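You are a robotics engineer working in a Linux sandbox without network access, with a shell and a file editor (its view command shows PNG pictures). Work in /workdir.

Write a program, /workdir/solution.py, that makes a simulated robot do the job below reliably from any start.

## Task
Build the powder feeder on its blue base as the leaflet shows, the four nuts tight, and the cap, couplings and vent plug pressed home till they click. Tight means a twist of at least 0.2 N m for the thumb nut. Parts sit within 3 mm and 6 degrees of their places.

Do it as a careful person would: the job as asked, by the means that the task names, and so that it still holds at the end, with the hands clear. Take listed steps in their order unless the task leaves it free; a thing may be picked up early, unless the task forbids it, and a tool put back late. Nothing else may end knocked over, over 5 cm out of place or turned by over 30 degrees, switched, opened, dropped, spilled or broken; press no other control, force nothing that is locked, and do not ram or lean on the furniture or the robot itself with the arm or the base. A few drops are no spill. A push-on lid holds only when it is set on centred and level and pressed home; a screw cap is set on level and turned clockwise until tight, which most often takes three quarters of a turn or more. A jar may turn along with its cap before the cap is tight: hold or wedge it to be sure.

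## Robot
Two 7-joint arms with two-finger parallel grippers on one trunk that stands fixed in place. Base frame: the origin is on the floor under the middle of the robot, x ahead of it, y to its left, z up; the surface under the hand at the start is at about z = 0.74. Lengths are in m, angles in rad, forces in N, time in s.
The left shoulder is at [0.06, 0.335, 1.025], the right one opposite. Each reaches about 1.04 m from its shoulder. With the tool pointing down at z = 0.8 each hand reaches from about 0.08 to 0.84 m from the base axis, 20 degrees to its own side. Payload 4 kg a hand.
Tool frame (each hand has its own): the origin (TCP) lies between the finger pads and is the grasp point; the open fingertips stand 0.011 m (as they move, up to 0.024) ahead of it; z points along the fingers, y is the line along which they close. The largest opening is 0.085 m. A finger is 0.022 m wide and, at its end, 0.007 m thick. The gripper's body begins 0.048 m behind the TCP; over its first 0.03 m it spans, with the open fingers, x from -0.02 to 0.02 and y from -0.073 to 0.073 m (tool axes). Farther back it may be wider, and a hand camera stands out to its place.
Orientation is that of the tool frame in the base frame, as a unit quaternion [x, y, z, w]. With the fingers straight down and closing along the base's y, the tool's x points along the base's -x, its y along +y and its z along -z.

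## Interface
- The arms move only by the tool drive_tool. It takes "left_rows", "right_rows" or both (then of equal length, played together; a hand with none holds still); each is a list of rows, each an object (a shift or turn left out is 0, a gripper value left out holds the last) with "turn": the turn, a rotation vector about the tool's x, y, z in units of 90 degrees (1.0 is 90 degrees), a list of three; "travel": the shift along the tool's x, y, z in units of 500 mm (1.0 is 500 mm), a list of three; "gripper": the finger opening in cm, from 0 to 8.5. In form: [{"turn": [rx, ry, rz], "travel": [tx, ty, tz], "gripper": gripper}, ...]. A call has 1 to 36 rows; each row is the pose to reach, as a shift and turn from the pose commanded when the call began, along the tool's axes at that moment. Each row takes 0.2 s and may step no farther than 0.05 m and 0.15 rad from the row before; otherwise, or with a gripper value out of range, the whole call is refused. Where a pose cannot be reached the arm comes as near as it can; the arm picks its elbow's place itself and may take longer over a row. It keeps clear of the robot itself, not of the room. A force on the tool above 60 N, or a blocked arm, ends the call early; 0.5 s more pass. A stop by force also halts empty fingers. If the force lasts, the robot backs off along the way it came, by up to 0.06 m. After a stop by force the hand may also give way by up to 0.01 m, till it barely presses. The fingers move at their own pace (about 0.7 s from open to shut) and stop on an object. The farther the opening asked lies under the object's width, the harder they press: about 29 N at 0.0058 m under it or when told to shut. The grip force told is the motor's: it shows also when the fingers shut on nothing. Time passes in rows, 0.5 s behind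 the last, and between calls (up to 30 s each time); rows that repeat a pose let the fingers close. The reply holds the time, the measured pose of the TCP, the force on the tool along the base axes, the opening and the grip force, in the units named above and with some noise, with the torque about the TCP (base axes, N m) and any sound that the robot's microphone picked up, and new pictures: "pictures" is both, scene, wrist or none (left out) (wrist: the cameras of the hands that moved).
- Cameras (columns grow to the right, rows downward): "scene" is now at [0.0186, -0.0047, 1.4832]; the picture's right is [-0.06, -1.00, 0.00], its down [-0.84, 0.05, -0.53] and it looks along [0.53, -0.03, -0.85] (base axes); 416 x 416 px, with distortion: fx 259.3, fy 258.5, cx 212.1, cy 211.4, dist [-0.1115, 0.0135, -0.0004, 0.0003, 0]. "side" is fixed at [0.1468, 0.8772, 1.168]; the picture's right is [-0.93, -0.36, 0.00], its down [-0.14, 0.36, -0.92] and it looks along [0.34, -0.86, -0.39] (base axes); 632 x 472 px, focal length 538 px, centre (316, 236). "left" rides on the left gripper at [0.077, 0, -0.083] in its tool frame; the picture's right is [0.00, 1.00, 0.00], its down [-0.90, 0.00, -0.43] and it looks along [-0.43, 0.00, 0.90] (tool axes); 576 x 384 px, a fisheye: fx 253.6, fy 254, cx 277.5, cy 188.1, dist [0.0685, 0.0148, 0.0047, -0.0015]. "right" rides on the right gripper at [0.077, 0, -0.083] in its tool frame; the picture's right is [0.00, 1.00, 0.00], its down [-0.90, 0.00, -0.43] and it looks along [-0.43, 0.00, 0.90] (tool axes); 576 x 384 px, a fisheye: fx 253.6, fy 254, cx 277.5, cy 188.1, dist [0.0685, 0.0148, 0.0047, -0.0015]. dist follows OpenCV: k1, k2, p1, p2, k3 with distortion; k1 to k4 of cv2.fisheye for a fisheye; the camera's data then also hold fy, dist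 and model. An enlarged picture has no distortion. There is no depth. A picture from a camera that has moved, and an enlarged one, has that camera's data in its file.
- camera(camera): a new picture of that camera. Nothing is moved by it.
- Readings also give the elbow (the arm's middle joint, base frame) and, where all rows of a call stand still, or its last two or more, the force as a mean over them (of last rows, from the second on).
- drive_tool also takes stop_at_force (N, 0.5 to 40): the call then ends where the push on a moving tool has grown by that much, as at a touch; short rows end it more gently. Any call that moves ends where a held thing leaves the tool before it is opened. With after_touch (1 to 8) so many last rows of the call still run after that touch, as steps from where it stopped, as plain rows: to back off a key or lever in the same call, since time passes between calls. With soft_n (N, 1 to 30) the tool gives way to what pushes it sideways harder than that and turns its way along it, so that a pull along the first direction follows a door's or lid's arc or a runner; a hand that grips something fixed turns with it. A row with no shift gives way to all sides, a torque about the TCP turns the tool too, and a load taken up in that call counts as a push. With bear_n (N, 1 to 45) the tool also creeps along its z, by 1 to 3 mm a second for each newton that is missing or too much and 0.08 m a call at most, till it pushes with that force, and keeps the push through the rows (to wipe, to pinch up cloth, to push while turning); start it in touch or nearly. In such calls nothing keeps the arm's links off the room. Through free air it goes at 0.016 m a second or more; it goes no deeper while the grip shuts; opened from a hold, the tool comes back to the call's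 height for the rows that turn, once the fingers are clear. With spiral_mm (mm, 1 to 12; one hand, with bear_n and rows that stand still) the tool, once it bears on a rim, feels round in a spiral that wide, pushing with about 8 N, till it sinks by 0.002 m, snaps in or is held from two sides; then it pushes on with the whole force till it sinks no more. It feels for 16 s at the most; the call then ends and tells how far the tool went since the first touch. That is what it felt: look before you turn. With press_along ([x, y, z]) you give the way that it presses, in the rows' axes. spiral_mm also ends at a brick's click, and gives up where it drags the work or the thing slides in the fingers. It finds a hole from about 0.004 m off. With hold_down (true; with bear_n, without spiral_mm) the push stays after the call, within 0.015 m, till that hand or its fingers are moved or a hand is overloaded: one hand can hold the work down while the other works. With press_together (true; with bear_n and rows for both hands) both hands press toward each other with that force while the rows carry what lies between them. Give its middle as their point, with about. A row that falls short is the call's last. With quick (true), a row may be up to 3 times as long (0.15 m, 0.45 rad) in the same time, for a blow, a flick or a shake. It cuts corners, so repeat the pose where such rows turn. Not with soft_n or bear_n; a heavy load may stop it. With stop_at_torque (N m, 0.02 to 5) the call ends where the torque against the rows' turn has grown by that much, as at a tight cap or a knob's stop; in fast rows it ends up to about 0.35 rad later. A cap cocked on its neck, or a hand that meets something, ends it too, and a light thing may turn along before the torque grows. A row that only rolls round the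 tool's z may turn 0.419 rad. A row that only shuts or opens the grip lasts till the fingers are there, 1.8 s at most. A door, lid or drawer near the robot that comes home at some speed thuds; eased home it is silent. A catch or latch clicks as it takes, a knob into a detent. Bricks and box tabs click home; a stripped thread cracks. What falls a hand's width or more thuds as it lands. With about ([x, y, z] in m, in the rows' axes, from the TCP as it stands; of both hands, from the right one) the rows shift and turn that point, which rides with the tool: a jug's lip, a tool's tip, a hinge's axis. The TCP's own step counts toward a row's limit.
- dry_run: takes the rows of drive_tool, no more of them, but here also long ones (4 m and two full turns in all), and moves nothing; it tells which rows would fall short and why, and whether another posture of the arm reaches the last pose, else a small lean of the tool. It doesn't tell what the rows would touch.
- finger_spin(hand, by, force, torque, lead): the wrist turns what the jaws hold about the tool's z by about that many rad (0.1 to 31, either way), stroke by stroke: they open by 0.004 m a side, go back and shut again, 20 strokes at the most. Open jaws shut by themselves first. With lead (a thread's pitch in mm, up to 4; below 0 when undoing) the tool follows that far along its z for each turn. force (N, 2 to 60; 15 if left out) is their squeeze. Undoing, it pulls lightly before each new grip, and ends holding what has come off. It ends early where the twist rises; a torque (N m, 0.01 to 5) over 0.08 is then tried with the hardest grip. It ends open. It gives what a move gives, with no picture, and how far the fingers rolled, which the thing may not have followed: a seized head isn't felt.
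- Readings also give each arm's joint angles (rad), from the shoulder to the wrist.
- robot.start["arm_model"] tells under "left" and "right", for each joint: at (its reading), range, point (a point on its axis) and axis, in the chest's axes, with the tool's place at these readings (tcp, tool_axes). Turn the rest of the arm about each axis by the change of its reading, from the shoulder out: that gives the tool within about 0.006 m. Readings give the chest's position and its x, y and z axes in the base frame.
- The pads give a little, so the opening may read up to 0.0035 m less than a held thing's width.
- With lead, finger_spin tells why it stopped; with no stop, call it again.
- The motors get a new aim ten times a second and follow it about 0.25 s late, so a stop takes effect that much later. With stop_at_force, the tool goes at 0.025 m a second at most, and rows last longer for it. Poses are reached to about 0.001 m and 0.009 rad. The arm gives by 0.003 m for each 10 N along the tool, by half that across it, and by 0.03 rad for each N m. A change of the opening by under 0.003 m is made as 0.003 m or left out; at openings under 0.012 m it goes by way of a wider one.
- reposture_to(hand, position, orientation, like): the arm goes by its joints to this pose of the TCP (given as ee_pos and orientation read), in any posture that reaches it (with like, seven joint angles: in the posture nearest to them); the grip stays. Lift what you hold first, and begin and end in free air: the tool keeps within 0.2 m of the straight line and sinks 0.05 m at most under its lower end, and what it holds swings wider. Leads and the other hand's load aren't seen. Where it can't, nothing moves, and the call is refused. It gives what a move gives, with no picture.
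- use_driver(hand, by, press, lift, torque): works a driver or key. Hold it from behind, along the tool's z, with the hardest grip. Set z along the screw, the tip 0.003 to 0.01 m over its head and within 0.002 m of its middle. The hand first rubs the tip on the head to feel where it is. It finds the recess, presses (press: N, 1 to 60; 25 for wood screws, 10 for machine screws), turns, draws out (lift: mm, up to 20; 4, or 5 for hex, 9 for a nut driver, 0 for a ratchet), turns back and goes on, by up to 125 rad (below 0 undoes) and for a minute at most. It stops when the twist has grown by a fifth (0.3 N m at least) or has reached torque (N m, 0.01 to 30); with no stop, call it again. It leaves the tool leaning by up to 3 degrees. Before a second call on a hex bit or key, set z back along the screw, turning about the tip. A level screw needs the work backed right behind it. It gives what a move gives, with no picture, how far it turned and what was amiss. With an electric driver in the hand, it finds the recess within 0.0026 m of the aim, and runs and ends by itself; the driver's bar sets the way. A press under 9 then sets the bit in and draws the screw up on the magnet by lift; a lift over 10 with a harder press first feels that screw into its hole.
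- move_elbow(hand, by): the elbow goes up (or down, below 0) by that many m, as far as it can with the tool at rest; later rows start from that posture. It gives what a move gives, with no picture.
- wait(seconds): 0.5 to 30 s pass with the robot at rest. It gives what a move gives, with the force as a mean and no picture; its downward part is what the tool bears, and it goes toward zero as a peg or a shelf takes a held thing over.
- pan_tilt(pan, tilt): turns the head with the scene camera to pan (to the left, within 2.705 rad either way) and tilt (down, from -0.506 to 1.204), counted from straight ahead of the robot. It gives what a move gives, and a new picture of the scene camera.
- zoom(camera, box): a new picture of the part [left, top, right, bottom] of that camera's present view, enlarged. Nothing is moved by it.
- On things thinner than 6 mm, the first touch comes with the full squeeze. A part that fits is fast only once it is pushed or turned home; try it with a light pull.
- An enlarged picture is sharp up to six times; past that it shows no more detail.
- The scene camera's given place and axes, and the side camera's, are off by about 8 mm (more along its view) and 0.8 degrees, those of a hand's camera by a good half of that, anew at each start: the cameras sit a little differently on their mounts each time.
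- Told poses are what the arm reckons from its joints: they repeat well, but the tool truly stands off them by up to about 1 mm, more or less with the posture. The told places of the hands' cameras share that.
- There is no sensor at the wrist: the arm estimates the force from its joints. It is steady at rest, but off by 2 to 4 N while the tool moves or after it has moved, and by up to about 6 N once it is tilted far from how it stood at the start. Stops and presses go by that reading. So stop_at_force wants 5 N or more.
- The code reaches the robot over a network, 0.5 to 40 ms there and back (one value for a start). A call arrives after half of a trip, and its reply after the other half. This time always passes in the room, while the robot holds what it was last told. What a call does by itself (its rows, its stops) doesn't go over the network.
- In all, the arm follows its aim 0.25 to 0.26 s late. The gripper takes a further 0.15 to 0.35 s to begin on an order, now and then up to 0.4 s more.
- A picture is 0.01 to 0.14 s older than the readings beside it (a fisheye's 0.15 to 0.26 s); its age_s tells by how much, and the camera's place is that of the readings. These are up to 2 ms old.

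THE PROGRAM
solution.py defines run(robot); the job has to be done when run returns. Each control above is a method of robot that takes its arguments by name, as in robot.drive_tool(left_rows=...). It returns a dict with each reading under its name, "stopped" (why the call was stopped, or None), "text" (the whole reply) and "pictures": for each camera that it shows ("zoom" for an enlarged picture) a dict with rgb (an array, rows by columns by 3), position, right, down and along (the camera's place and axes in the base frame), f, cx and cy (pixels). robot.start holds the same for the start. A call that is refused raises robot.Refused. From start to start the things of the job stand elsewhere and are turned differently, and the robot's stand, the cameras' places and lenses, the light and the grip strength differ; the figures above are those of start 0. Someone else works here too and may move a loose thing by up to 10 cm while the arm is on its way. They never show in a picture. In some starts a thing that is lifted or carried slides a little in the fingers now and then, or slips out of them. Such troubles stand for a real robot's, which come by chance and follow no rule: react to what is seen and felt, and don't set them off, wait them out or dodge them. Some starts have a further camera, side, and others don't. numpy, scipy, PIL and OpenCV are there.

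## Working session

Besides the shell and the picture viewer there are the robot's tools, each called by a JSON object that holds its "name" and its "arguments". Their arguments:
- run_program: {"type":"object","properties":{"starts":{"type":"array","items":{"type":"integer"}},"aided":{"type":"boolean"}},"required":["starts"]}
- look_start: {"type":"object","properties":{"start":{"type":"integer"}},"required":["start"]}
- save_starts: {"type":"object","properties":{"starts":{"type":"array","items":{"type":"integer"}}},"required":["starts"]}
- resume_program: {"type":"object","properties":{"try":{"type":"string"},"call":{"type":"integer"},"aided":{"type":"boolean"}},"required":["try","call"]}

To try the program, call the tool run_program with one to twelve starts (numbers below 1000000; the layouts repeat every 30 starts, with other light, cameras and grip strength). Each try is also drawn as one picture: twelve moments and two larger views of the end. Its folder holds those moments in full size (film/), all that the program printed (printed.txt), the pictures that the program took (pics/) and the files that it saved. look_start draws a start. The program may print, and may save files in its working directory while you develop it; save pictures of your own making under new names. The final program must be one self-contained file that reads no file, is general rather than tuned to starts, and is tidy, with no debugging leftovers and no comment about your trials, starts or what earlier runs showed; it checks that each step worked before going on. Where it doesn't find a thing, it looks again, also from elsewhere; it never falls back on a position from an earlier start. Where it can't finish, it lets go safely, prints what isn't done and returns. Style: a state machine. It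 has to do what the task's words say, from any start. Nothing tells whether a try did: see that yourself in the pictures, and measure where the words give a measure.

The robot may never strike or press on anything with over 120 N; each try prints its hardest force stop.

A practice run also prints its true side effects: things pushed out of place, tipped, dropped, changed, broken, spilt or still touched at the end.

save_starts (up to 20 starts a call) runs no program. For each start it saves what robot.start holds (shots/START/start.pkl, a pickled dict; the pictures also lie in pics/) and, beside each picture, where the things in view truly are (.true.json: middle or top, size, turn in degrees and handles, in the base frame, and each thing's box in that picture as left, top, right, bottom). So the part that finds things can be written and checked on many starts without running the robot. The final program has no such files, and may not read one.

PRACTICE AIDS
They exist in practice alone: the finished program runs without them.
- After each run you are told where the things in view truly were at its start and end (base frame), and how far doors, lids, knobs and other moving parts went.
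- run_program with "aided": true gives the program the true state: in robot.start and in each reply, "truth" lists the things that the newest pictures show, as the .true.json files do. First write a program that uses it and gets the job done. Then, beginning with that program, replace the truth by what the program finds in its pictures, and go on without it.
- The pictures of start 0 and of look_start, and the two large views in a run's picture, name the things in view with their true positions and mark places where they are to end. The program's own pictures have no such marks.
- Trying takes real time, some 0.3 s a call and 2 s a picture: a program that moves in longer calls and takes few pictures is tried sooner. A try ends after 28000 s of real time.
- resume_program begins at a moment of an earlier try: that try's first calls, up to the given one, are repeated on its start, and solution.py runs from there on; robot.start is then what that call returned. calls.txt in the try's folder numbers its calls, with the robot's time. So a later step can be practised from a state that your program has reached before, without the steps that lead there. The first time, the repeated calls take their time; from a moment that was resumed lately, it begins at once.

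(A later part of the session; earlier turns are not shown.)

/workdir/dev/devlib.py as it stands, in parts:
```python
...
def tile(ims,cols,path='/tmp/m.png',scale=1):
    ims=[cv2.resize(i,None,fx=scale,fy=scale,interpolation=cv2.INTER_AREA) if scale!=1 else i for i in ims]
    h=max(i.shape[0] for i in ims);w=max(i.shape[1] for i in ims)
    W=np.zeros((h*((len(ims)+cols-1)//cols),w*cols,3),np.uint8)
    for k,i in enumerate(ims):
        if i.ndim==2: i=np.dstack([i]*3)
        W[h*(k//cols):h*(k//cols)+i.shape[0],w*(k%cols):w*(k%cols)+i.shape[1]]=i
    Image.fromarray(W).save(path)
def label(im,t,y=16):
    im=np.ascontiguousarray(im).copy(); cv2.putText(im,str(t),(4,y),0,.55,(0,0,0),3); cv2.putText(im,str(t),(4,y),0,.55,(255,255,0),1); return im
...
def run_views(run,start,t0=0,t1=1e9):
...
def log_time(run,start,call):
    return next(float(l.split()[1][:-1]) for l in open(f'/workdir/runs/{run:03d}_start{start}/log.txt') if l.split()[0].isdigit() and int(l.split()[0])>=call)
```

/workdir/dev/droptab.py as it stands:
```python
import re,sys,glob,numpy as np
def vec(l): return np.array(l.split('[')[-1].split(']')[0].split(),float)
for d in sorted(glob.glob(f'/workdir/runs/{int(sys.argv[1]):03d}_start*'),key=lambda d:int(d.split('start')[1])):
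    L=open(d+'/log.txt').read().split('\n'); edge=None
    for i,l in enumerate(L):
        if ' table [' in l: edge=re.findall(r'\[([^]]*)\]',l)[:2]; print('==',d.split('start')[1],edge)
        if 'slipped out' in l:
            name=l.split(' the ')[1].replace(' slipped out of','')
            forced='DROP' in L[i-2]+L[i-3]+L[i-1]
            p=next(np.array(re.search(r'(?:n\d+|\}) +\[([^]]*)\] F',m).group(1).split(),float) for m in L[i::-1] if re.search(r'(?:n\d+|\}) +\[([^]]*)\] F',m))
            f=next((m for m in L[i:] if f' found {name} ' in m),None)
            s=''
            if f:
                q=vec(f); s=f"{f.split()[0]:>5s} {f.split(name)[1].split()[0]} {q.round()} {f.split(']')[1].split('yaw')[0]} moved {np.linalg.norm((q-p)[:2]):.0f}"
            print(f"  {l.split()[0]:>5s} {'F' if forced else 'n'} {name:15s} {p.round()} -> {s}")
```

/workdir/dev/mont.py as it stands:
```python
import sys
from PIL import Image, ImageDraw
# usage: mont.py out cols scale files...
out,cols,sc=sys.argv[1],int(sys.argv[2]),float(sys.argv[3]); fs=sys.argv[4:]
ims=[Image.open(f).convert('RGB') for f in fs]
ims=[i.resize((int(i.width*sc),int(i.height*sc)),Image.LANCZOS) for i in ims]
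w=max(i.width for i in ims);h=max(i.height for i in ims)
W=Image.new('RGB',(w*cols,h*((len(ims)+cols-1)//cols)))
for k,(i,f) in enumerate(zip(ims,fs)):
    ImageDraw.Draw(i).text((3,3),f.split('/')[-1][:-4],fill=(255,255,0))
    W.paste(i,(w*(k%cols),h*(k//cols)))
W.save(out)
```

```bash
cd /workdir && python dev/droptab.py 21 | cut -c1-120; cat dev/lg.sh; grep -h END runs/024_*/log.txt
```

```text
== 24 [' 399. -696.', '1053.  597.']
== 26 [' 252. -498.', '948. 741.']
    657 n green coupling  [ 505. -112.  825.] ->   665 0.79 [ 465. -144.  748.]  lean 90  moved 51
    763 n vent plug       [477. 232. 801.] ->   771 0.63 [540. 179. 749.]  lean 90  moved 83
    929 n lid             [468.  83. 936.] ->   936 0.57 [542.  57. 750.]  lean 180  moved 79
    954 n lid             [ 420.  -10. 1042.] ->   963 0.63 [447. -18. 750.]  lean 0  moved 28
== 27 [' 201. -597.', '897. 696.']
== 28 [' 351. -597.', '1047.  696.']
    190 n chamber ring    [624. 149. 963.] ->   197 0.78 [672. 211. 766.]  lean 0  moved 78
    824 n funnel          [ 659. -388.  926.] ->   831 0.66 [ 671. -482.  762.]  lean 67  moved 95
== 29 [' 351. -549.', '1047.  747.']
== 30 [' 252. -696.', '948. 597.']
    129 n disc            [340. 386. 936.] ->   139 0.94 [333. 382. 750.]  lean 0  moved 8
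    158 n disc            [337. 385. 916.] ->   168 0.94 [332. 383. 750.]  lean 0  moved 6
    655 n yellow coupling [ 524. -272.  826.] ->   662 0.58 [ 523. -272.  770.]  lean 0  moved 1
    899 n sieve           [ 395. -267.  967.] ->   909 0.64 [ 453. -304.  750.]  lean 0  moved 70
== 39 [' 201. -546.', '897. 744.']
== 40 [' 351. -597.', '1047.  699.']
== 43 [' 252. -597.', '948. 699.']
    109 n glide ring      [423. 254. 878.] ->   137 0.77 [396. 302. 755.]  lean 0  moved 56
    219 n cap             [ 571. -161.  881.] ->   226 0.66 [ 704. -192.  749.]  lean 90  moved 136
    878 n funnel          [678.  36. 964.] ->   885 0.66 [662. -27. 762.]  lean 67  moved 64
== 50 [' 252. -498.', '948. 738.']
== 52 [' 402. -498.', '1053.  747.']
== 81 [' 402. -648.', '1050.  648.']
     95 n glide ring      [717. 421. 931.] ->   102 0.75 [726. 444. 745.]  lean 0  moved 25
#!/bin/bash
# lg.sh run start pattern nlines [width]: condensed log
grep -A$4 -m1 -- "$3" /workdir/runs/$(printf %03d $1)_start$2/log.txt | grep -v "${NOT:- truth }" | grep -vE "${ALL:+NOMATCH}"'^[0-9]+ [0-9]+s   drive . n[0-9]+ +(\{.stop_at_force.: 10.0\} )?\[[^]]*\] F \[[^]]*\] w[0-9.]+ g[0-9]+ j \[[^]]*\] $' | grep -vE '^[0-9]+ [0-9]+s [A-Z]+ ' | sed -e "s/{'stop_at_force': 10.0}/sf/; s/the force on the tool changed by as much as was asked.*/FORCE/; s/ j \[[^]]*\]//; s/{'hand'[^}]*orientation[^}]*}//; s/  */ /g" | cut -c1-${5:-190}
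1798 2650s END cpu 798 rss 285
2562 4020s END cpu 1257 rss 286
1416 2263s END cpu 444 rss 269
2438 3884s END cpu 1217 rss 282
1685 2785s END cpu 958 rss 295
2260 3476s END cpu 932 rss 273
1760 3377s END cpu 1547 rss 292
1570 2488s END cpu 428 rss 280
1296 2300s END cpu 869 rss 280
2208 3437s END cpu 1040 rss 276
2660 4283s END cpu 1176 rss 283
1166 1859s END cpu 540 rss 286
```

```bash
cd /workdir && dev/lg.sh 24 74 'found stirrer 0.81' 150 200 | head -70
```

```text
845 1295s found stirrer 0.81 [ 630.39 -130.94 751.47] lean 99 yaw -81
845 1295s >> stirrer r PARK c9.7 hc2.0 w73 | d609 t0 s0.00 room 9 | d530 t0 s0.15 room 25
848 1313s inspect stirrer score 0.79 [ 636.62 -166.18 756.7 ] z-axis[-9.19 55.82] yaw -81.0 eye 164
851 1316s confirm stirrer sup 0.71 [ 636.63 -166.16 756.41] z-axis[-9.22 55.84] yaw -81.0 eye 142 pts 303
853 1320s sink left -0.3 xy [0.01 0.22] rot [-0.16 -0.28 -0.37]
856 1322s load [-0.27 0.15 0.26] [0.2 0.35 0.4 ]
860 1328s load [-0.09 0.01 -0. ] [-0.01 0.07 0. ]
864 1333s sink left -0.5 xy [0.43 0.3 ] rot [-0.28 0.07 -0.12]
866 1335s >> stirrer r PARK rack c4.8 hc1.0 w12 | d509 t-45 s0.00 room 10 | d674 t54 s0.33 room 25
869 1341s inspect stirrer score 0.10 [495.41 8.19 757.42] z-axis[-54.59 14.95] yaw -15.1 eye 189
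869 1341s inspect stirrer score 0.07 [486.06 -6.57 756.5 ] z-axis[-45.76 33.22] yaw -36.0 eye 189
869 1341s >> stirrer r PARK rack c4.8 hc1.0 w12 | d461 t-45 s0.25 room 10 | d674 t54 s0.33 room 25
872 1346s inspect stirrer score 0.81 [498.81 19.65 756.77] z-axis[-54.55 14.76] yaw -15.1 eye 190
875 1348s confirm stirrer sup 0.90 [498.69 19.85 756.74] z-axis[-54.61 14.75] yaw -15.1 eye 194 pts 289
877 1352s sink left -0.1 xy [-0.64 0.42] rot [ 0.01 -0.26 -0.05]
880 1355s load [-0.03 -0. 0.43] [-0.06 0.22 0.05]
886 1365s align rack sup 0.80 [ 704.4 -163.01 739.84] z-axis[0. 0.] yaw -0.0 eye 248 pts 554
889 1372s load [0.14 0.02 0.02] [ 0. 0.17 -0. ]
891 1372s confirm rack sup 0.70 [ 704.4 -162.99 739.84] z-axis[0. 0.] yaw -0.0 eye 225 pts 155
895 1377s drive r n6 sf [ 727.7 -170.3 839.2] F [ 1.2 1.4 -1.6] w12.0 g36 stopped in row 6 (right hand): FORCE
895 1377s sink left 11.6 xy [1.29 0.06] rot [ 0.02 0.1 -0.28]
897 1378s load [-0.01 0.03 0. ] [ 0.01 -0.07 -0. ]
898 1379s drive r n5 sf [ 727. -170.4 839.5] F [ 1. 1.9 -1.8] w12.0 g35 stopped in row 5 (right hand): FORCE
898 1379s sink left 11.9 xy [0.63 0.04] rot [-0.34 -0.04 -0.1 ]
899 1396s drive r n12 {'bear_n': 12, 'press_along': [-0.805, -0.005, 0.593], 'spiral_mm': 3} [ 728.7 -170.9 836.1] F [-0.9 1.5 3.8] w12.0 g36 the right tool went since the first touch: [0.0015, -0.000
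899 1396s !!! SETBACK INSERT stirrer the stirrer stays 9 mm above its seat
900 1398s >> stirrer r PARK rack c3.9 hc1.0 w12 | d461 t-45 s0.25 room 9 | d679 t54 s0.45 room 24
903 1406s repos r n0 [ 657.2 -265.7 1013.1] F [ 0.7 -1. -3. ] w11.7 g36 
907 1409s align rack sup 0.80 [ 703.95 -162.28 739.19] z-axis[0. 0.] yaw -0.0 eye 243 pts 457
910 1418s load [-0.01 -0.1 -0. ] [-0.01 -0.62 0. ]
912 1418s confirm rack sup 0.46 [ 703.99 -162.26 739.16] z-axis[0. 0.] yaw 0.0 eye 227 pts 178
912 1418s confirm rack sup 0.93 [ 704.39 -163.37 739.77] z-axis[0. 0.] yaw 0.0 eye 227 pts 155
916 1423s drive r n5 sf [ 715.7 -130.1 836.5] F [ 1.4 -2. -0.9] w12.0 g36 stopped in row 5 (right hand): FORCE
916 1423s sink left 9.2 xy [0.51 0.03] rot [ 0. 0.04 -0.31]
918 1424s load [0.02 0. 0. ] [-0.01 -0.15 0. ]
919 1426s drive r n4 sf [ 715.7 -130.1 836.2] F [ 3. -2.9 -0.5] w12.0 g35 stopped in row 4 (right hand): FORCE
919 1426s sink left 9.0 xy [ 0.62 -0.15] rot [-0.04 0.28 -0.08]
920 1443s drive r n12 {'bear_n': 12, 'press_along': [-0.816, -0.002, 0.578], 'spiral_mm': 3} [ 718.2 -129.1 833.3] F [-0.6 -1.1 4.9] w11.7 g36 the right tool went since the first touch: [0.0028, 0.000
920 1443s !!! SETBACK INSERT stirrer the stirrer stays 6 mm above its seat
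921 1444s >> stirrer r PARK c0.5 hc1.0 w12 | d461 t-45 s0.24 room 11 | d438 t-45 s0.04 room 12
925 1453s load [-0.3 -0.08 -2.88] [-0.01 -2.52 -0. ]
925 1453s >> stirrer r PARK c0.4 hc1.0 w12 | d462 t-42 s0.22 room 18 | d435 t-42 s0.03 room 19
928 1456s load [0.04 0.01 0.01] [-0. 0.05 0. ]
932 1460s sink left -1.1 xy [ 0.3 -0.65] rot [ 0.05 -0.39 -0.08]
934 1462s >> stirrer r PARK rack c5.5 hc1.0 w12 | d438 t-45 s0.05 room 10 | d534 t54 s0.60 room 25
```

```bash
cd /workdir && grep -h "spiral_mm" runs/024_start*/log.txt runs/021_start*/log.txt | sed 's/.*w[0-9.]* g[0-9]* j \[[^]]*\]//' | cut -c1-330 | head -50; for s in 74 77 79 82 81 73 75 83; do echo == $s; grep -E ">> stirrer|stirrer stays" runs/024_start$s/log.txt | cut -c1-120 | awk '{$1="";print}' | tr '\n' ';' | cut -c1-1500; echo; done
```

```text
 the left tool went since the first touch: [0.0024, -0.0005, -0.0039]
 the left tool went since the first touch: [-0.0004, -0.0004, -0.0025]
 the right tool went since the first touch: [0.0015, -0.0001, -0.0031]
 the right tool went since the first touch: [0.0028, 0.0009, -0.0032]
 the right tool went since the first touch: [0.0016, 0.001, -0.0029]
 the right tool went since the first touch: [-0.0002, -0.0024, -0.0033]
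 the right tool went since the first touch: [-0.0003, -0.0025, -0.0028]
 the right tool went since the first touch: [0.0021, -0.0006, -0.0035]
 the right tool went since the first touch: [0.0014, 0.0013, -0.0029]
 the right tool went since the first touch: [-0.0023, -0.0003, -0.0026]
 the left tool went since the first touch: [0.0023, 0.0018, -0.0034]
 the left tool went since the first touch: [-0.0024, 0.0019, -0.0113] | stopped in row 12 (left hand): it sank and bears again, or is held from two sides; the commanded pose is now the measured one
 the left tool went since the first touch: [-0.002, 0.0004, -0.0001] | stopped in row 12 (left hand): it sank and bears again, or is held from two sides; the commanded pose is now the measured one
 the right tool went since the first touch: [-0.002, -0.0002, -0.0015]
 the right tool went since the first touch: [-0.0011, 0.0027, -0.0016]
 the right tool went since the first touch: [0.0026, -0.0011, -0.0025]
 the left tool went since the first touch: [0.0006, 0.0023, -0.0028]
 the left tool went since the first touch: [0.0013, 0.0005, -0.0041]
 the left tool went since the first touch: [-0.0006, 0.0025, -0.0102] | stopped in row 12 (left hand): it sank and bears again, or is held from two sides; the commanded pose is now the measured one
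 the left tool went since the first touch: [0.0043, 0.0008, -0.0124] | stopped in row 12 (left hand): it sank and bears again, or is held from two sides; the commanded pose is now the measured one
 the right tool went since the first touch: [-0.0002, 0.0011, -0.0003]
 the right tool went since the first touch: [-0.0009, 0.001, -0.01] | stopped in row 12 (right hand): it sank and bears again, or is held from two sides; the commanded pose is now the measured one
 the left tool went since the first touch: [0.0005, 0.002, -0.0031]
 the left tool went since the first touch: [0.0002, -0.0021, -0.0026]
 the right tool went since the first touch: [0.0024, 0.0002, -0.0031]
 the right tool went since the first touch: [0.0018, 0.0005, -0.003]
 the right tool went since the first touch: [0.0002, -0.0029, -0.0025]
 the right tool went since the first touch: [0.002, -0.0009, -0.0036]
 the right tool went since the first touch: [0.0013, 0.0024, -0.0038]
 the right tool went since the first touch: [-0.0019, -0.0003, -0.0029]
 the right tool went since the first touch: [-0.0008, 0.0022, -0.0031]
 the right tool went since the first touch: [0.0022, 0.0011, -0.0036]
 the right tool went since the first touch: [0.0036, -0.0029, -0.0125] | stopped in row 12 (right hand): it sank and bears again, or is held from two sides; the commanded pose is now the measured one
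 the right tool went since the first touch: [-0.0022, -0.0002, -0.0021]
 the left tool went since the first touch: [-0.0005, 0.0004, -0.0004]
 the left tool went since the first touch: [-0.0002, 0.0005, -0.0003]
 the left tool went since the first touch: [-0.0034, -0.0001, -0.0002] | stopped in row 12 (left hand): it sank and bears again, or is held from two sides; the commanded pose is now the measured one
 the left tool went since the first touch: [0.0004, -0.0006, -0.0149] | stopped in row 12 (left hand): it sank and bears again, or is held from two sides; the commanded pose is now the measured one
 the left tool went since the first touch: [-0.0002, -0.0004, -0.0104] | stopped in row 12 (left hand): it sank and bears again, or is held from two sides; the commanded pose is now the measured one
 the right tool went since the first touch: [0.0003, -0.0029, -0.0026]
 the right tool went since the first touch: [-0.0018, 0.0024, -0.0021]
 the right tool went since the first touch: [-0.0012, 0.0031, -0.0023]
 the right tool went since the first touch: [0.0028, 0.001, -0.0019]
 the right tool went since the first touch: [0.0032, -0.0008, -0.0021]
 the right tool went since the first touch: [-0.0005, 0.0024, -0.0022]
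 the right tool went since the first touch: [-0.0004, -0.0034, -0.0016]
 the right tool went since the first touch: [0.001, 0.0011, -0.0102] | stopped in row 12 (right hand): it sank and bears again, or is held from two sides; the commanded pose is now the measured one
 the right tool went since the first touch: [-0.0023, -0.0016, 0.0007]
 the right tool went since the first touch: [0.0005, 0.0011, -0.0067] | stopped in row 11 (right hand): it sank and bears again, or is held from two sides; the commanded pose is now the measured one
== 74
 1267s >> stirrer r SET c0.2 hc0.0 w12 | d554 t10 s0.11 room 25 | d666 t10 s0.07 room 25; 1295s >> stirrer r PARK c9.7 hc2.0 w73 | d609 t0 s0.00 room 9 | d530 t0 s0.15 room 25; 1335s >> stirrer r PARK rack c4.8 hc1.0 w12 | d509 t-45 s0.00 room 10 | d674 t54 s0.33 room 25; 1341s >> stirrer r PARK rack c4.8 hc1.0 w12 | d461 t-45 s0.25 room 10 | d674 t54 s0.33 room 25; 1396s !!! SETBACK INSERT stirrer the stirrer stays 9 mm above its seat; 1398s >> stirrer r PARK rack c3.9 hc1.0 w12 | d461 t-45 s0.25 room 9 | d679 t54 s0.45 room 24; 1443s !!! SETBACK INSERT stirrer the stirrer stays 6 mm above its seat; 1444s >> stirrer r PARK c0.5 hc1.0 w12 | d461 t-45 s0.24 room 11 | d438 t-45 s0.04 room 12; 1453s >> stirrer r PARK c0.4 hc1.0 w12 | d462 t-42 s0.22 room 18 | d435 t-42 s0.03 room 19; 1462s >> stirrer r PARK rack c5.5 hc1.0 w12 | d438 t-45 s0.05 room 10 | d534 t54 s0.60 room 25; 1521s !!! SETBACK INSERT stirrer the stirrer stays 9 mm above its seat; 1522s >> stirrer r PARK rack c4.7 hc1.0 w12 | d439 t-45 s0.04 room 11 | d539 t54 s0.66 room 25; 1534s >> stirrer r PARK rack c5.2 hc1.0 w12 | d435 t-42 s0.03 room 18 | d536 t57 s0.72 room 25; 1574s !!! SETBACK INSERT stirrer the stirrer stays 8 mm above its seat; 1576s >> stirrer r PARK rack c5.3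 hc1.0 w12 | d435 t-42 s0.03 room 18 | d677 t57 s0.36 room 25; 1593s >> stirrer r PARK rack c5.5 hc1.0 w12 | d432 t-38 s0.00 room 25 | d679 t61 s0.40 room 25; 1632s !!! SETBACK INSERT stirrer the stirrer stays 6 mm above its seat; 1633s >> sti

== 77
 1410s >> stirrer l SET c0.0 hc0.0 w12 | d602 t0 s0.00 room 25 | d672 t0 s0.16 room 25; 1435s >> stirrer l PARK c8.2 hc0.0 w12 | d563 t0 s0.00 room 13 | d629 t0 s0.04 room 25; 1474s >> stirrer r PARK rack c5.5 hc1.0 w12 | d477 t-45 s0.00 room 10 | d645 t54 s0.52 room 25; 1535s !!! SETBACK INSERT stirrer the stirrer stays 9 mm above its seat; 1536s >> stirrer r PARK rack c5.0 hc1.0 w12 | d478 t-45 s0.00 room 10 | d507 t54 s0.67 room 25; 1576s !!! SETBACK INSERT stirrer the stirrer stays 7 mm above its seat; 1577s >> stirrer r PARK c0.5 hc1.0 w12 | d475 t-44 s0.00 room 14 | d399 t-44 s0.01 room 14; 1590s >> stirrer r PARK rack c6.1 hc1.0 w12 | d399 t-45 s0.02 room 10 | d670 t54 s0.66 room 18; 1639s !!! SETBACK INSERT stirrer the stirrer stays 10 mm above its seat; 1640s >> stirrer r PARK rack c5.8 hc1.0 w12 | d399 t-45 s0.02 room 10 | d536 t54 s0.79 room 25; 1661s >> stirrer r PARK rack c6.1 hc1.0 w12 | d392 t-39 s0.00 room 16 | d653 t60 s0.55 room 25; 1689s >> stirrer r SET c0.4 hc0.1 w12 | d560 t18 s0.14 room 25 | d664 t18 s0.05 room 25; 1705s >> stirrer l PARK rack c5.4 hc1.0 w12 | d690 t45 s0.42 room 16 | d634 t-54 s0.38 room 25; 1786s !!! SETBACK INSERT stirrer the stirrer stays 9 mm above its seat; 1787s >> stirrer l PARK rack c2.4 hc1.0 w12 | d683 t46 s0.32 room 11 | d630 t-54 s0.35 room 25; 1820s !!! SETBACK INSERT stirrer the stirrer stays 5 mm above its seat; 1821s >> stirrer l PARK rack c4.2 hc1.0 w12 | d702 t38 s0.59 room 22 | d628 t-61 s0.38 room 25; 1852s >> stirr

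== 79
 1494s >> stirrer r SET c0.1 hc0.0 w12 | d639 t10 s0.00 room 25 | d447 t10 s0.08 room 25; 1521s >> stirrer l PARK rack c5.7 hc0.9 w12 | d628 t-37 s0.57 room 21 | d647 t62 s0.42 room 25; 1590s !!! SETBACK INSERT stirrer the stirrer stays 9 mm above its seat; 1592s >> stirrer l PARK rack c4.9 hc0.9 w12 | d631 t-37 s0.58 room 21 | d654 t62 s0.64 room 25; 1628s !!! SETBACK INSERT stirrer the stirrer stays 5 mm above its seat; 1629s >> stirrer l PARK c0.3 hc0.9 w12 | d631 t-36 s0.57 room 21 | d540 t-36 s0.00 room 25; 1637s >> stirrer l PARK c0.3 hc0.9 w12 | d626 t-35 s0.54 room 20 | d529 t-35 s0.00 room 25; 1646s >> stirrer r PARK rack c4.8 hc0.9 w12 | d654 t37 s0.23 room 25 | d468 t-62 s0.00 room 25; 1716s !!! SETBACK INSERT stirrer the stirrer stays 9 mm above its seat; 1717s >> stirrer r PARK rack c3.5 hc0.9 w12 | d655 t37 s0.22 room 25 | d612 t-62 s0.00 room 25; 1726s >> stirrer r PARK rack c3.5 hc0.9 w12 | d656 t40 s0.27 room 25 | d605 t-58 s0.00 room 25; 1758s !!! SETBACK INSERT stirrer the stirrer stays 9 mm above its seat; 1760s >> stirrer r PARK rack c3.5 hc0.9 w12 | d656 t41 s0.27 room 25 | d608 t-58 s0.20 room 25; 1772s >> stirrer r PARK rack c4.3 hc0.9 w12 | d654 t31 s0.11 room 25 | d629 t-68 s0.53 room 14; 1804s !!! SETBACK INSERT stirrer the stirrer stays 9 mm above its seat; 1805s >> stirrer r PARK c0.3 hc0.9 w12 | d655 t28 s0.07 room 25 | d647 t29 s0.00 room 25; 1812s >> stirrer r PARK c0.2 hc0.9 w12 | d656 t26 s0.03 room 25 | d652 t26 s0.00 room 25; 1822s >> stirr

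== 82
 3471s >> stirrer l SET c0.0 hc0.0 w12 | d613 t0 s0.00 room 25 | d665 t0 s0.06 room 25; 3498s >> stirrer r PARK rack c5.4 hc1.0 w12 | d618 t45 s0.38 room 13 | d642 t-54 s0.11 room 25; 3560s !!! SETBACK INSERT stirrer the stirrer stays 9 mm above its seat; 3562s >> stirrer r PARK rack c4.0 hc1.0 w12 | d622 t45 s0.41 room 13 | d601 t-54 s0.00 room 25; 3576s >> stirrer r SET c2.9 hc1.0 w12 | d616 t49 s0.41 room 14 | d656 t-50 s0.00 room 6; 3602s >> stirrer r PARK rack c4.1 hc1.0 w12 | d631 t42 s0.42 room 14 | d601 t-57 s0.00 room 25; 3635s !!! SETBACK INSERT stirrer the stirrer stays 10 mm above its seat; 3636s >> stirrer r PARK c1.1 hc1.0 w12 | d631 t42 s0.42 room 14 | d572 t42 s0.50 room 25; 3646s >> stirrer r PARK c0.8 hc1.0 w12 | d642 t38 s0.43 room 14 | d509 t38 s0.42 room 25; 3656s >> stirrer r PARK rack c5.4 hc1.0 w12 | d512 t-45 s0.23 room 10 | d669 t54 s0.31 room 25; 3709s !!! SETBACK INSERT stirrer the stirrer stays 11 mm above its seat; 3710s >> stirrer r PARK rack c4.5 hc1.0 w12 | d512 t-45 s0.23 room 9 | d642 t54 s0.48 room 25; 3745s !!! SETBACK INSERT stirrer the stirrer stays 8 mm above its seat; 3746s >> stirrer r PARK rack c5.1 hc1.0 w12 | d512 t-45 s0.24 room 12 | d531 t54 s0.64 room 25; 3790s !!! SETBACK INSERT stirrer the stirrer stays 7 mm above its seat; 3791s >> stirrer r PARK c0.5 hc1.0 w12 | d511 t-44 s0.26 room 14 | d467 t-44 s0.00 room 14; 3799s >> stirrer r PARK c0.3 hc1.0 w12 | d514 t-34 s0.43 room 25 | d640 t-35 s0.02 room 13; 3810s >> stirrer r PAR

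== 81
 3011s >> stirrer r SET c0.2 hc0.0 w12 | d529 t10 s0.07 room 25 | d674 t10 s0.19 room 25; 3035s >> stirrer r PARK rack c5.1 hc1.0 w12 | d397 t-45 s0.34 room 10 | d624 t54 s0.41 room 25; 3096s !!! SETBACK INSERT stirrer the stirrer stays 11 mm above its seat; 3097s >> stirrer r PARK rack c4.0 hc1.0 w12 | d396 t-45 s0.35 room 11 | d694 t54 s0.47 room 24; 3108s >> stirrer r SET c2.1 hc1.0 w12 | d397 t-48 s0.37 room 3 | d609 t51 s0.19 room 25;

== 73
 3467s >> stirrer r PARK c9.9 hc2.0 w26 | d651 t0 s0.00 room 14 | d594 t0 s0.06 room 25; 3518s >> stirrer r PARK c0.0 hc2.0 w26 | d631 t1 s0.00 room -3 | d593 t0 s0.05 room 25; 3521s >> stirrer r PARK c0.0 hc2.0 w26 | d631 t1 s0.00 room -3 | d593 t0 s0.05 room 25; 3526s >> stirrer r PARK c0.1 hc2.0 w26 | d697 t-17 s0.52 room 12 | d467 t-18 s0.00 room 25; 3532s >> stirrer r PARK c0.2 hc2.0 w26 | d735 t-27 s1.05 room 11 | d514 t-28 s0.00 room 15; 3542s >> stirrer r PARK c8.0 hc0.0 w12 | d402 t-10 s0.31 room 25 | d616 t-10 s0.13 room 25; 3573s >> stirrer r PARK c7.9 hc0.0 w12 | d420 t-10 s0.24 room 25 | d616 t-10 s0.13 room 25; 3607s >> stirrer l PARK rack c5.2 hc1.0 w12 | d394 t-45 s0.00 room 10 | d588 t54 s0.51 room 25; 3644s >> stirrer l PARK rack c4.1 hc1.0 w12 | d392 t-44 s0.00 room 12 | d587 t55 s0.51 room 25; 3680s !!! SETBACK INSERT stirrer the stirrer stays 5 mm above its seat; 3682s >> stirrer l PARK rack c5.6 hc1.0 w12 | d389 t-43 s0.00 room 15 | d717 t56 s0.80 room 23; 3693s >> stirrer l PARK rack c6.2 hc1.0 w12 | d378 t-37 s0.06 room 25 | d720 t62 s0.84 room 11; 3738s >> stirrer r SET c0.1 hc0.0 w12 | d549 t0 s0.00 room 25 | d601 t0 s0.00 room 25;

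== 75
 1358s >> stirrer l SET c0.1 hc0.0 w12 | d672 t0 s0.16 room 25 | d603 t0 s0.00 room 25; 1390s >> stirrer r PARK rack c6.9 hc1.0 w12 | d691 t55 s0.62 room 5 | d467 t-44 s0.11 room 21; 1440s >> stirrer l PARK rack c6.5 hc0.6 w12 | d660 t30 s0.34 room 7 | d655 t-69 s0.66 room 17; 1490s >> stirrer r SET c0.1 hc0.0 w12 | d550 t0 s0.00 room 25 | d623 t0 s0.00 room 25;

== 83
 1499s >> stirrer l SET c0.0 hc0.0 w12 | d587 t0 s0.04 room 25 | d624 t0 s0.00 room 25; 1531s >> stirrer l SET c0.1 hc0.0 w12 | d587 t0 s0.04 room 25 | d624 t0 s0.00 room 25;
```

```bash
cd /workdir && for d in runs/02[134]_start*; do grep -H "truth stirrer" $d/log.txt | awk -F'[][]' '{split($2,a," "); if (a[3]>780 && a[3]<800) print}' | cut -c1-130 | tail -4; done | head -60
```

```text
runs/023_start60/log.txt:1184 1614s    truth stirrer cone [ 524.   44.  787. -147.   99.]
runs/023_start60/log.txt:1209 1650s    truth stirrer cone [543. 141. 787. 129.  99.]
runs/023_start60/log.txt:1279 1788s    truth stirrer cone [ 581. -297.  790.   20.    2.]
runs/023_start60/log.txt:1280 1790s    truth stirrer cone [ 581. -298.  789.   20.    0.]
runs/023_start66/log.txt:1168 1710s    truth stirrer cone [486. 234. 786. 159.  99.]
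runs/023_start66/log.txt:1192 1739s    truth stirrer cone [492. 313. 786.  69.  99.]
runs/023_start66/log.txt:1217 1779s    truth stirrer cone [ 483. -236.  786.   10.   99.]
runs/023_start66/log.txt:1243 1828s    truth stirrer cone [427.  71. 787. 144.  99.]
runs/024_start73/log.txt:2294 3594s    truth stirrer cone [ 430. -210.  787.  149.   99.]
runs/024_start73/log.txt:2317 3631s    truth stirrer cone [385. 153. 786. 147.  99.]
runs/024_start73/log.txt:2325 3649s    truth stirrer cone [ 348. -193.  799. -146.    1.]
runs/024_start73/log.txt:2368 3738s    truth stirrer cone [ 588. -188.  793.   89.   22.]
runs/024_start74/log.txt:1147 1873s    truth stirrer cone [ 533. -269.  787.    7.   99.]
runs/024_start74/log.txt:1185 1942s    truth stirrer cone [ 714. -150.  794. -152.   40.]
runs/024_start74/log.txt:1214 1989s    truth stirrer cone [ 893. -102.  787.  -97.   99.]
runs/024_start74/log.txt:1230 2010s    truth stirrer cone [ 730. -148.  790. -152.    1.]
runs/024_start75/log.txt:957 1419s    truth stirrer cone [629. 100. 786.  51.  99.]
runs/024_start75/log.txt:987 1473s    truth stirrer cone [ 675. -238.  786. -116.   99.]
runs/024_start75/log.txt:1000 1487s    truth stirrer cone [ 579. -198.  790.  119.    3.]
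runs/024_start75/log.txt:1001 1488s    truth stirrer cone [ 581. -198.  790.  119.    0.]
runs/024_start77/log.txt:1209 1833s    truth stirrer cone [ 617. -152.  798. -151.   28.]
runs/024_start77/log.txt:1213 1850s    truth stirrer cone [ 610. -152.  792. -148.   45.]
runs/024_start77/log.txt:1260 1938s    truth stirrer cone [441.  89. 786.   6.  99.]
runs/024_start77/log.txt:1277 1968s    truth stirrer cone [ 631. -148.  790.  102.    1.]
runs/024_start79/log.txt:1094 1670s    truth stirrer cone [ 387.  261.  786. -130.   99.]
runs/024_start79/log.txt:1191 1845s    truth stirrer cone [ 525.  228.  786. -158.   99.]
runs/024_start79/log.txt:1286 2011s    truth stirrer cone [ 525.  228.  786. -159.   99.]
runs/024_start79/log.txt:1353 2150s    truth stirrer cone [ 582. -201.  790.   -4.    7.]
runs/024_start81/log.txt:1962 3059s    truth stirrer cone [ 536. -263.  786.   47.   99.]
runs/024_start82/log.txt:2361 3829s    truth stirrer cone [574. -98. 798.  39.  35.]
runs/024_start82/log.txt:2432 3966s    truth stirrer cone [ 481.   54.  787. -123.   99.]
runs/024_start82/log.txt:2446 3986s    truth stirrer cone [729. -98. 790.  19.   4.]
runs/024_start82/log.txt:2447 3987s    truth stirrer cone [732. -98. 790.  19.   1.]
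```

```bash
cd /workdir && ls runs/024_start74/d_*stirrer* runs/024_start74/d_*rack* | sort | sed -n 1,200p | tr '\n' ' ' | sed 's/runs.024_start74.//g' | cut -c1-3000
```

```text
d_0077_537_align_rack.jpg d_0078_542_confirm_rack.jpg d_0091_644_align_rack.jpg d_0092_649_confirm_rack.jpg d_0106_755_align_rack.jpg d_0107_760_confirm_rack.jpg d_0117_826_inspect_stirrer.jpg d_0118_829_confirm_stirrer.jpg d_0119_848_inspect_stirrer.jpg d_0120_851_confirm_stirrer.jpg d_0121_869_inspect_stirrer.jpg d_0122_869_inspect_stirrer.jpg d_0123_872_inspect_stirrer.jpg d_0124_875_confirm_stirrer.jpg d_0125_886_align_rack.jpg d_0126_891_confirm_rack.jpg d_0127_907_align_rack.jpg d_0128_912_confirm_rack.jpg d_0129_912_confirm_rack.jpg d_0130_937_inspect_stirrer.jpg d_0131_940_confirm_stirrer.jpg d_0132_951_align_rack.jpg d_0133_960_confirm_rack.jpg d_0134_974_align_rack.jpg d_0135_981_align_rack.jpg d_0136_986_confirm_rack.jpg d_0137_1002_align_rack.jpg d_0138_1009_align_rack.jpg d_0139_1014_confirm_rack.jpg d_0140_1038_inspect_stirrer.jpg d_0141_1041_confirm_stirrer.jpg d_0142_1054_align_rack.jpg d_0143_1059_confirm_rack.jpg d_0144_1072_align_rack.jpg d_0145_1079_align_rack.jpg d_0146_1084_confirm_rack.jpg d_0147_1097_align_rack.jpg d_0148_1107_align_rack.jpg d_0149_1112_confirm_rack.jpg d_0150_1138_inspect_stirrer.jpg d_0151_1141_confirm_stirrer.jpg d_0152_1154_align_rack.jpg d_0153_1159_confirm_rack.jpg d_0154_1172_align_rack.jpg d_0155_1177_confirm_rack.jpg d_0156_1192_inspect_stirrer.jpg d_0157_1192_inspect_stirrer.jpg d_0158_1205_inspect_stirrer.jpg d_0159_1208_confirm_stirrer.jpg d_0160_1221_align_rack.jpg d_0161_1226_confirm_rack.jpg d_0162_1235_inspect_stirrer.jpg d_0163_1238_confirm_stirrer.jpg d_0165_1250_measure_load_stirrer.jpg d_0167_1259_verify_stirrer.jpg 
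```

```bash
cd /workdir && cat > /tmp/v1.py <<'EOF'
exec(open('/workdir/dev/devlib.py').read())
import re
def pic(run,s,call):
    "zoom picture made by the given spy call"
    d0=f'/workdir/runs/{run:03d}_start{s}'; t=log_time(run,s,call)
    return run_views(run,s,t-0.9,t+0.9)
ims=[]
for s,c in [(74,889),(74,897),(74,910),(74,918)]:
    V=pic(24,s,c); print(s,c,[(t,side) for t,side,_ in V])
    ims.append(label(V[0][2].rgb.copy(),f'{s} {c}'))
tile(ims,2,path='/tmp/v1.png')
EOF
python /tmp/v1.py
```

```text
74 889 [(1371.9, 'right'), (1372.1, 'right'), (1372.1, 'right')]
74 897 [(1377.7, 'right')]
74 910 [(1418.1, 'right'), (1418.3, 'right'), (1418.3, 'right')]
74 918 [(1424.0, 'right')]
```

View /tmp/v1.png

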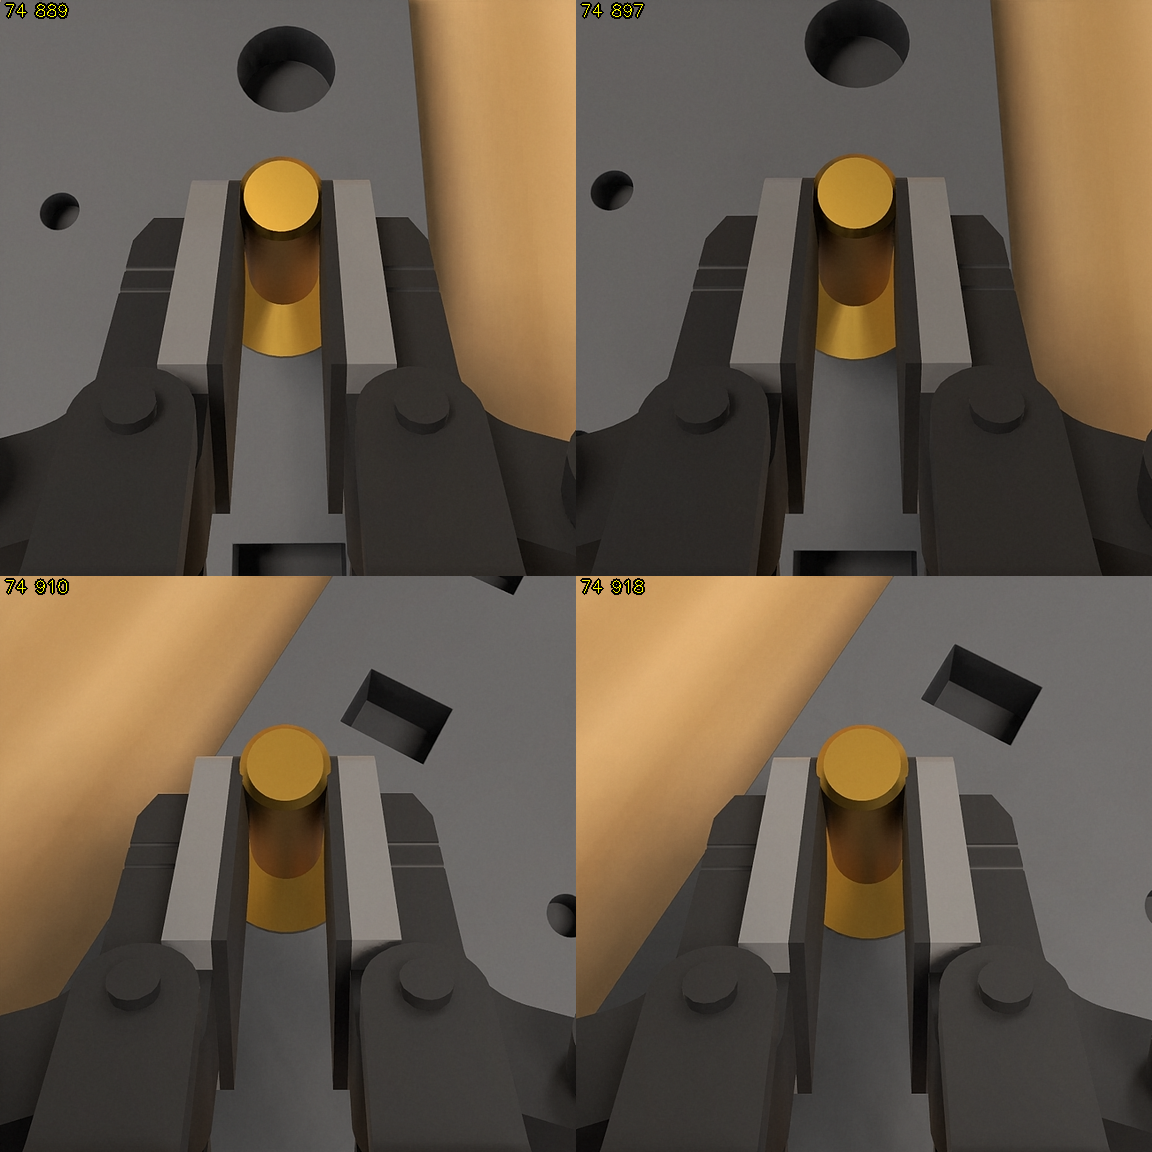

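```bash
cd /workdir && dev/lg.sh 24 72 'found funnel 0.70' 60 170 | head -24; ls runs/024_start72/d_*inspect_funnel* | head -8; echo; NOT=xxx dev/lg.sh 24 75 'found nut 0.69 \[312' 60 250 | head -40
```

```text
995 1463s found funnel 0.70 [393.32 142.59 857.62] lean 0 yaw 0
995 1463s >> funnel l SET c0.0 hc0.0 w58 | d424 t0 s0.00 room 25 | d395 t0 s0.04 room 25
998 1472s inspect funnel score 0.25 [392.74 143.51 831.6 ] z-axis[0. 0.] yaw 135.0 eye 191
998 1472s inspect funnel score 0.25 [392.74 143.51 831.61] z-axis[0. 0.] yaw 135.0 eye 191
998 1472s !!! SETBACK INSPECT funnel the funnel is not where it was
1005 1477s found funnel 0.69 [392.73 143.59 857.62] lean 0 yaw 135
1005 1477s >> funnel l SET c0.0 hc0.0 w58 | d423 t0 s0.00 room 25 | d395 t0 s0.04 room 25
1008 1488s inspect funnel score 0.29 [392.61 143.69 831.69] z-axis[0. 0.] yaw 135.0 eye 192
1008 1488s inspect funnel score 0.29 [392.61 143.69 831.69] z-axis[0. 0.] yaw 135.0 eye 192
1008 1488s !!! SETBACK INSPECT funnel the funnel is not where it was
1021 1502s found funnel 0.73 [392.66 143.6 857.62] lean 0 yaw 135
1021 1502s >> funnel l SET c0.0 hc0.0 w58 | d423 t0 s0.00 room 25 | d395 t0 s0.04 room 25
1024 1507s inspect funnel score 0.25 [392.8 143.5 831.91] z-axis[0. 0.] yaw 135.0 eye 191
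1024 1507s inspect funnel score 0.25 [392.8 143.51 831.93] z-axis[0. 0.] yaw 135.0 eye 191
1024 1507s !!! SETBACK INSPECT funnel the funnel is not where it was
1046 1539s repos l n0 [ 290.4 314.5 1049.9] F [ 3.2 -2.3 -1. ] w85.1 g0 
1055 1559s repos l n0 [ 560.9 10.5 1049.8] F [2.9 0. 0.3] w85.1 g0 
1078 1594s repos l n0 [ 368.8 469.9 1050.1] F [ 2.5 -0.6 -1.8] w85.1 g0 
runs/024_start72/d_0122_976_inspect_funnel.jpg
runs/024_start72/d_0124_998_inspect_funnel.jpg
runs/024_start72/d_0125_998_inspect_funnel.jpg
runs/024_start72/d_0126_1008_inspect_funnel.jpg
runs/024_start72/d_0127_1008_inspect_funnel.jpg
runs/024_start72/d_0128_1024_inspect_funnel.jpg
runs/024_start72/d_0129_1024_inspect_funnel.jpg
runs/024_start72/d_0130_1206_inspect_funnel.jpg

421 554s found nut 0.69 [312.31 47.12 753.78] lean 90 yaw -24
428 573s found nut 0.56 [478.38 -21.27 839.42] lean 0 yaw 0
429 584s drive l n11 [ 141.3 -252.5 1037.4] F [1. 0.1 0.1] w85.1 g0 left hand out of reach, approached as far as the arm can: row 10 (row 10: the arm would meet the other arm; short by 0.03 m and 0.017 rad)
430 585s drive l n2 [ 141.7 -252.2 1037.8] F [0.7 0.2 1. ] w85.1 g0 left hand out of reach, approached as far as the arm can: row 1 (row 1: the arm would meet the other arm; short by 0.032 m and 0.035 rad)
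432 587s drive l n2 [ 141.7 -252.2 1037.8] F [ 0.7 -0.1 0.8] w85.1 g0 left hand out of reach, approached as far as the arm can: row 1 (row 1: the arm would meet the other arm; short by 0.033 m and 0.035 rad)
432 587s !!! SETBACK SEARCH nut the left arm does not reach its goal
433 587s drive l n3 [ 141.5 -251.8 1039.7] F [1.1 0.9 1.5] w85.1 g0 left hand out of reach, approached as far as the arm can: row 1 (row 1: the arm would meet the other arm; short by 0.008 m and 0.0 rad)
433 587s >> nut l SCREW c0.0 hc0.0 w28 | d567 t0 s0.00 room 15 | d630 t0 s0.00 room 12
436 592s inspect nut score 0.62 [480.01 -22.25 831.48] z-axis[0. 0.] yaw 165.0 eye 174
436 592s inspect nut score 0.71 [480.1 -22.42 829.81] z-axis[0. 0.] yaw 165.0 eye 175
439 595s confirm nut sup 0.78 [480.17 -22.32 827.96] z-axis[0. 0.] yaw 165.0 eye 158 pts 290
441 598s sink left -0.0 xy [ 0.33 -0.28] rot [-0.33 0.16 0.06]
444 601s load [-0.8 -0.07 1.31] [ 0.21 -0.13 -0.03]
445 602s truth thumb nut [479. -22. 874. -10. 180.]
446 604s truth thumb nut [497. 19. 912. -45. 180.]
446 604s truth thumb nut [ 314. -300. 754. 128. 90.]
449 605s align cover sup 0.84 [498.6 17.17 822.33] z-axis[0. 0.] yaw -95.2 eye 204 pts 753
450 607s truth thumb nut [547. -41. 873. -46. 180.]
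451 608s truth thumb nut [315. 45. 754. 69. 90.]
452 608s measure_load nut sup 0.69 [547.26 -41.51 861.04] z-axis[-0. -0.06] yaw 129.8 eye 135 pts 385
452 608s load [ 0.01 -0. -0.01] [ 0.01 -0.04 -0. ]
454 608s confirm cover sup 0.74 [498.62 17.14 822.18] z-axis[0. 0.] yaw -95.2 eye 214 pts 566
455 610s truth thumb nut [547. -41. 866. -46. 180.]
456 611s truth thumb nut [547. -41. 862. -45. 180.]
456 611s truth thumb nut [ 314. -300. 754. 128. 90.]
457 612s truth thumb nut [547. -42. 860. -46. 180.]
458 613s truth thumb nut [315. 45. 754. 69. 90.]
458 613s truth thumb nut [548. -42. 850. -45. 180.]
458 613s sink left 6.5 xy [ 0.06 -0.31] rot [0.06 0.03 0.04]
459 614s truth thumb nut [548. -42. 839. -43. 180.]
459 614s truth thumb nut [ 314. -300. 754. 128. 90.]
460 615s >> nut r PARK c7.9 hc0.1 w28 | d455 t-18 s0.12 room 25 | d652 t-18 s0.06 room 25
```

```bash
cd /workdir && grep -H "truth thumb nut" runs/02[34]_start*/log.txt | awk -F'[][]' '{split($2,a," "); if (a[5]>150) {split($1,b,":"); k=b[1]" "int(a[1]/30)" "int(a[2]/30); if (a[3]<760 && !(k in s)) {s[k]=1; print}}}' | cut -c1-140; grep -H "found nut" runs/02[34]_start*/log.txt | grep -v "lean 0" | cut -c1-140; echo; for d in runs/02[34]_start*; do grep "truth thumb nut" $d/log.txt | awk -F'[][]' -v d=$d '{split($2,a," "); if (a[5]>150 && !n++) print d, $0}'; done
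```

```text
runs/023_start60/log.txt:367 432s    truth thumb nut [303. -67. 747.  36. 180.]
runs/024_start77/log.txt:525 721s    truth thumb nut [ 757.  -51.  747. -160.  180.]
runs/024_start77/log.txt:585 801s    truth thumb nut [532. 237. 759. -86. 180.]
runs/024_start79/log.txt:505 733s    truth thumb nut [568.  34. 747.  71. 180.]
runs/023_start67/log.txt:344 472s  found nut 0.72 [673.78 -52.36 769.67] lean 90 yaw 48
runs/023_start67/log.txt:526 772s  found nut 0.65 [672.99 -51.48 769.67] lean 90 yaw 47
runs/023_start67/log.txt:717 1117s  found nut 0.60 [678.12 -56.64 753.78] lean 90 yaw 48
runs/023_start69/log.txt:552 808s  found nut 0.48 [417.49 -42.01 795.72] lean 90 yaw 3
runs/024_start75/log.txt:421 554s  found nut 0.69 [312.31  47.12 753.78] lean 90 yaw -24
runs/024_start76/log.txt:412 512s  found nut 0.72 [ 643.94 -218.01  776.99] lean 9 yaw 108
runs/024_start77/log.txt:534 730s  found nut 0.81 [ 572.51 -104.69  768.03] lean 13 yaw -54
runs/024_start79/log.txt:532 776s  found nut 0.78 [350.38  44.68 838.37] lean 9 yaw 19
runs/024_start82/log.txt:721 1075s  found nut 0.57 [539.17 121.79 753.78] lean 90 yaw -61
runs/024_start82/log.txt:858 1324s  found nut 0.79 [548.59 316.89 753.78] lean 90 yaw 75

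runs/023_start60 367 432s    truth thumb nut [303. -67. 747.  36. 180.]
runs/024_start75 412 544s    truth thumb nut [480. -22. 839. -11. 180.]
runs/024_start77 525 721s    truth thumb nut [ 757.  -51.  747. -160.  180.]
runs/024_start79 505 733s    truth thumb nut [568.  34. 747.  71. 180.]
```

```bash
cd /workdir && python dev/mont.py /tmp/m.png 3 0.7 runs/024_start72/d_0124_998_inspect_funnel.jpg runs/024_start75/d_*436_inspect_nut.jpg  runs/024_start75/d_*439_confirm_nut.jpg runs/024_start75/d_*452_measure_load_nut.jpg
```

```text
(no output)
```

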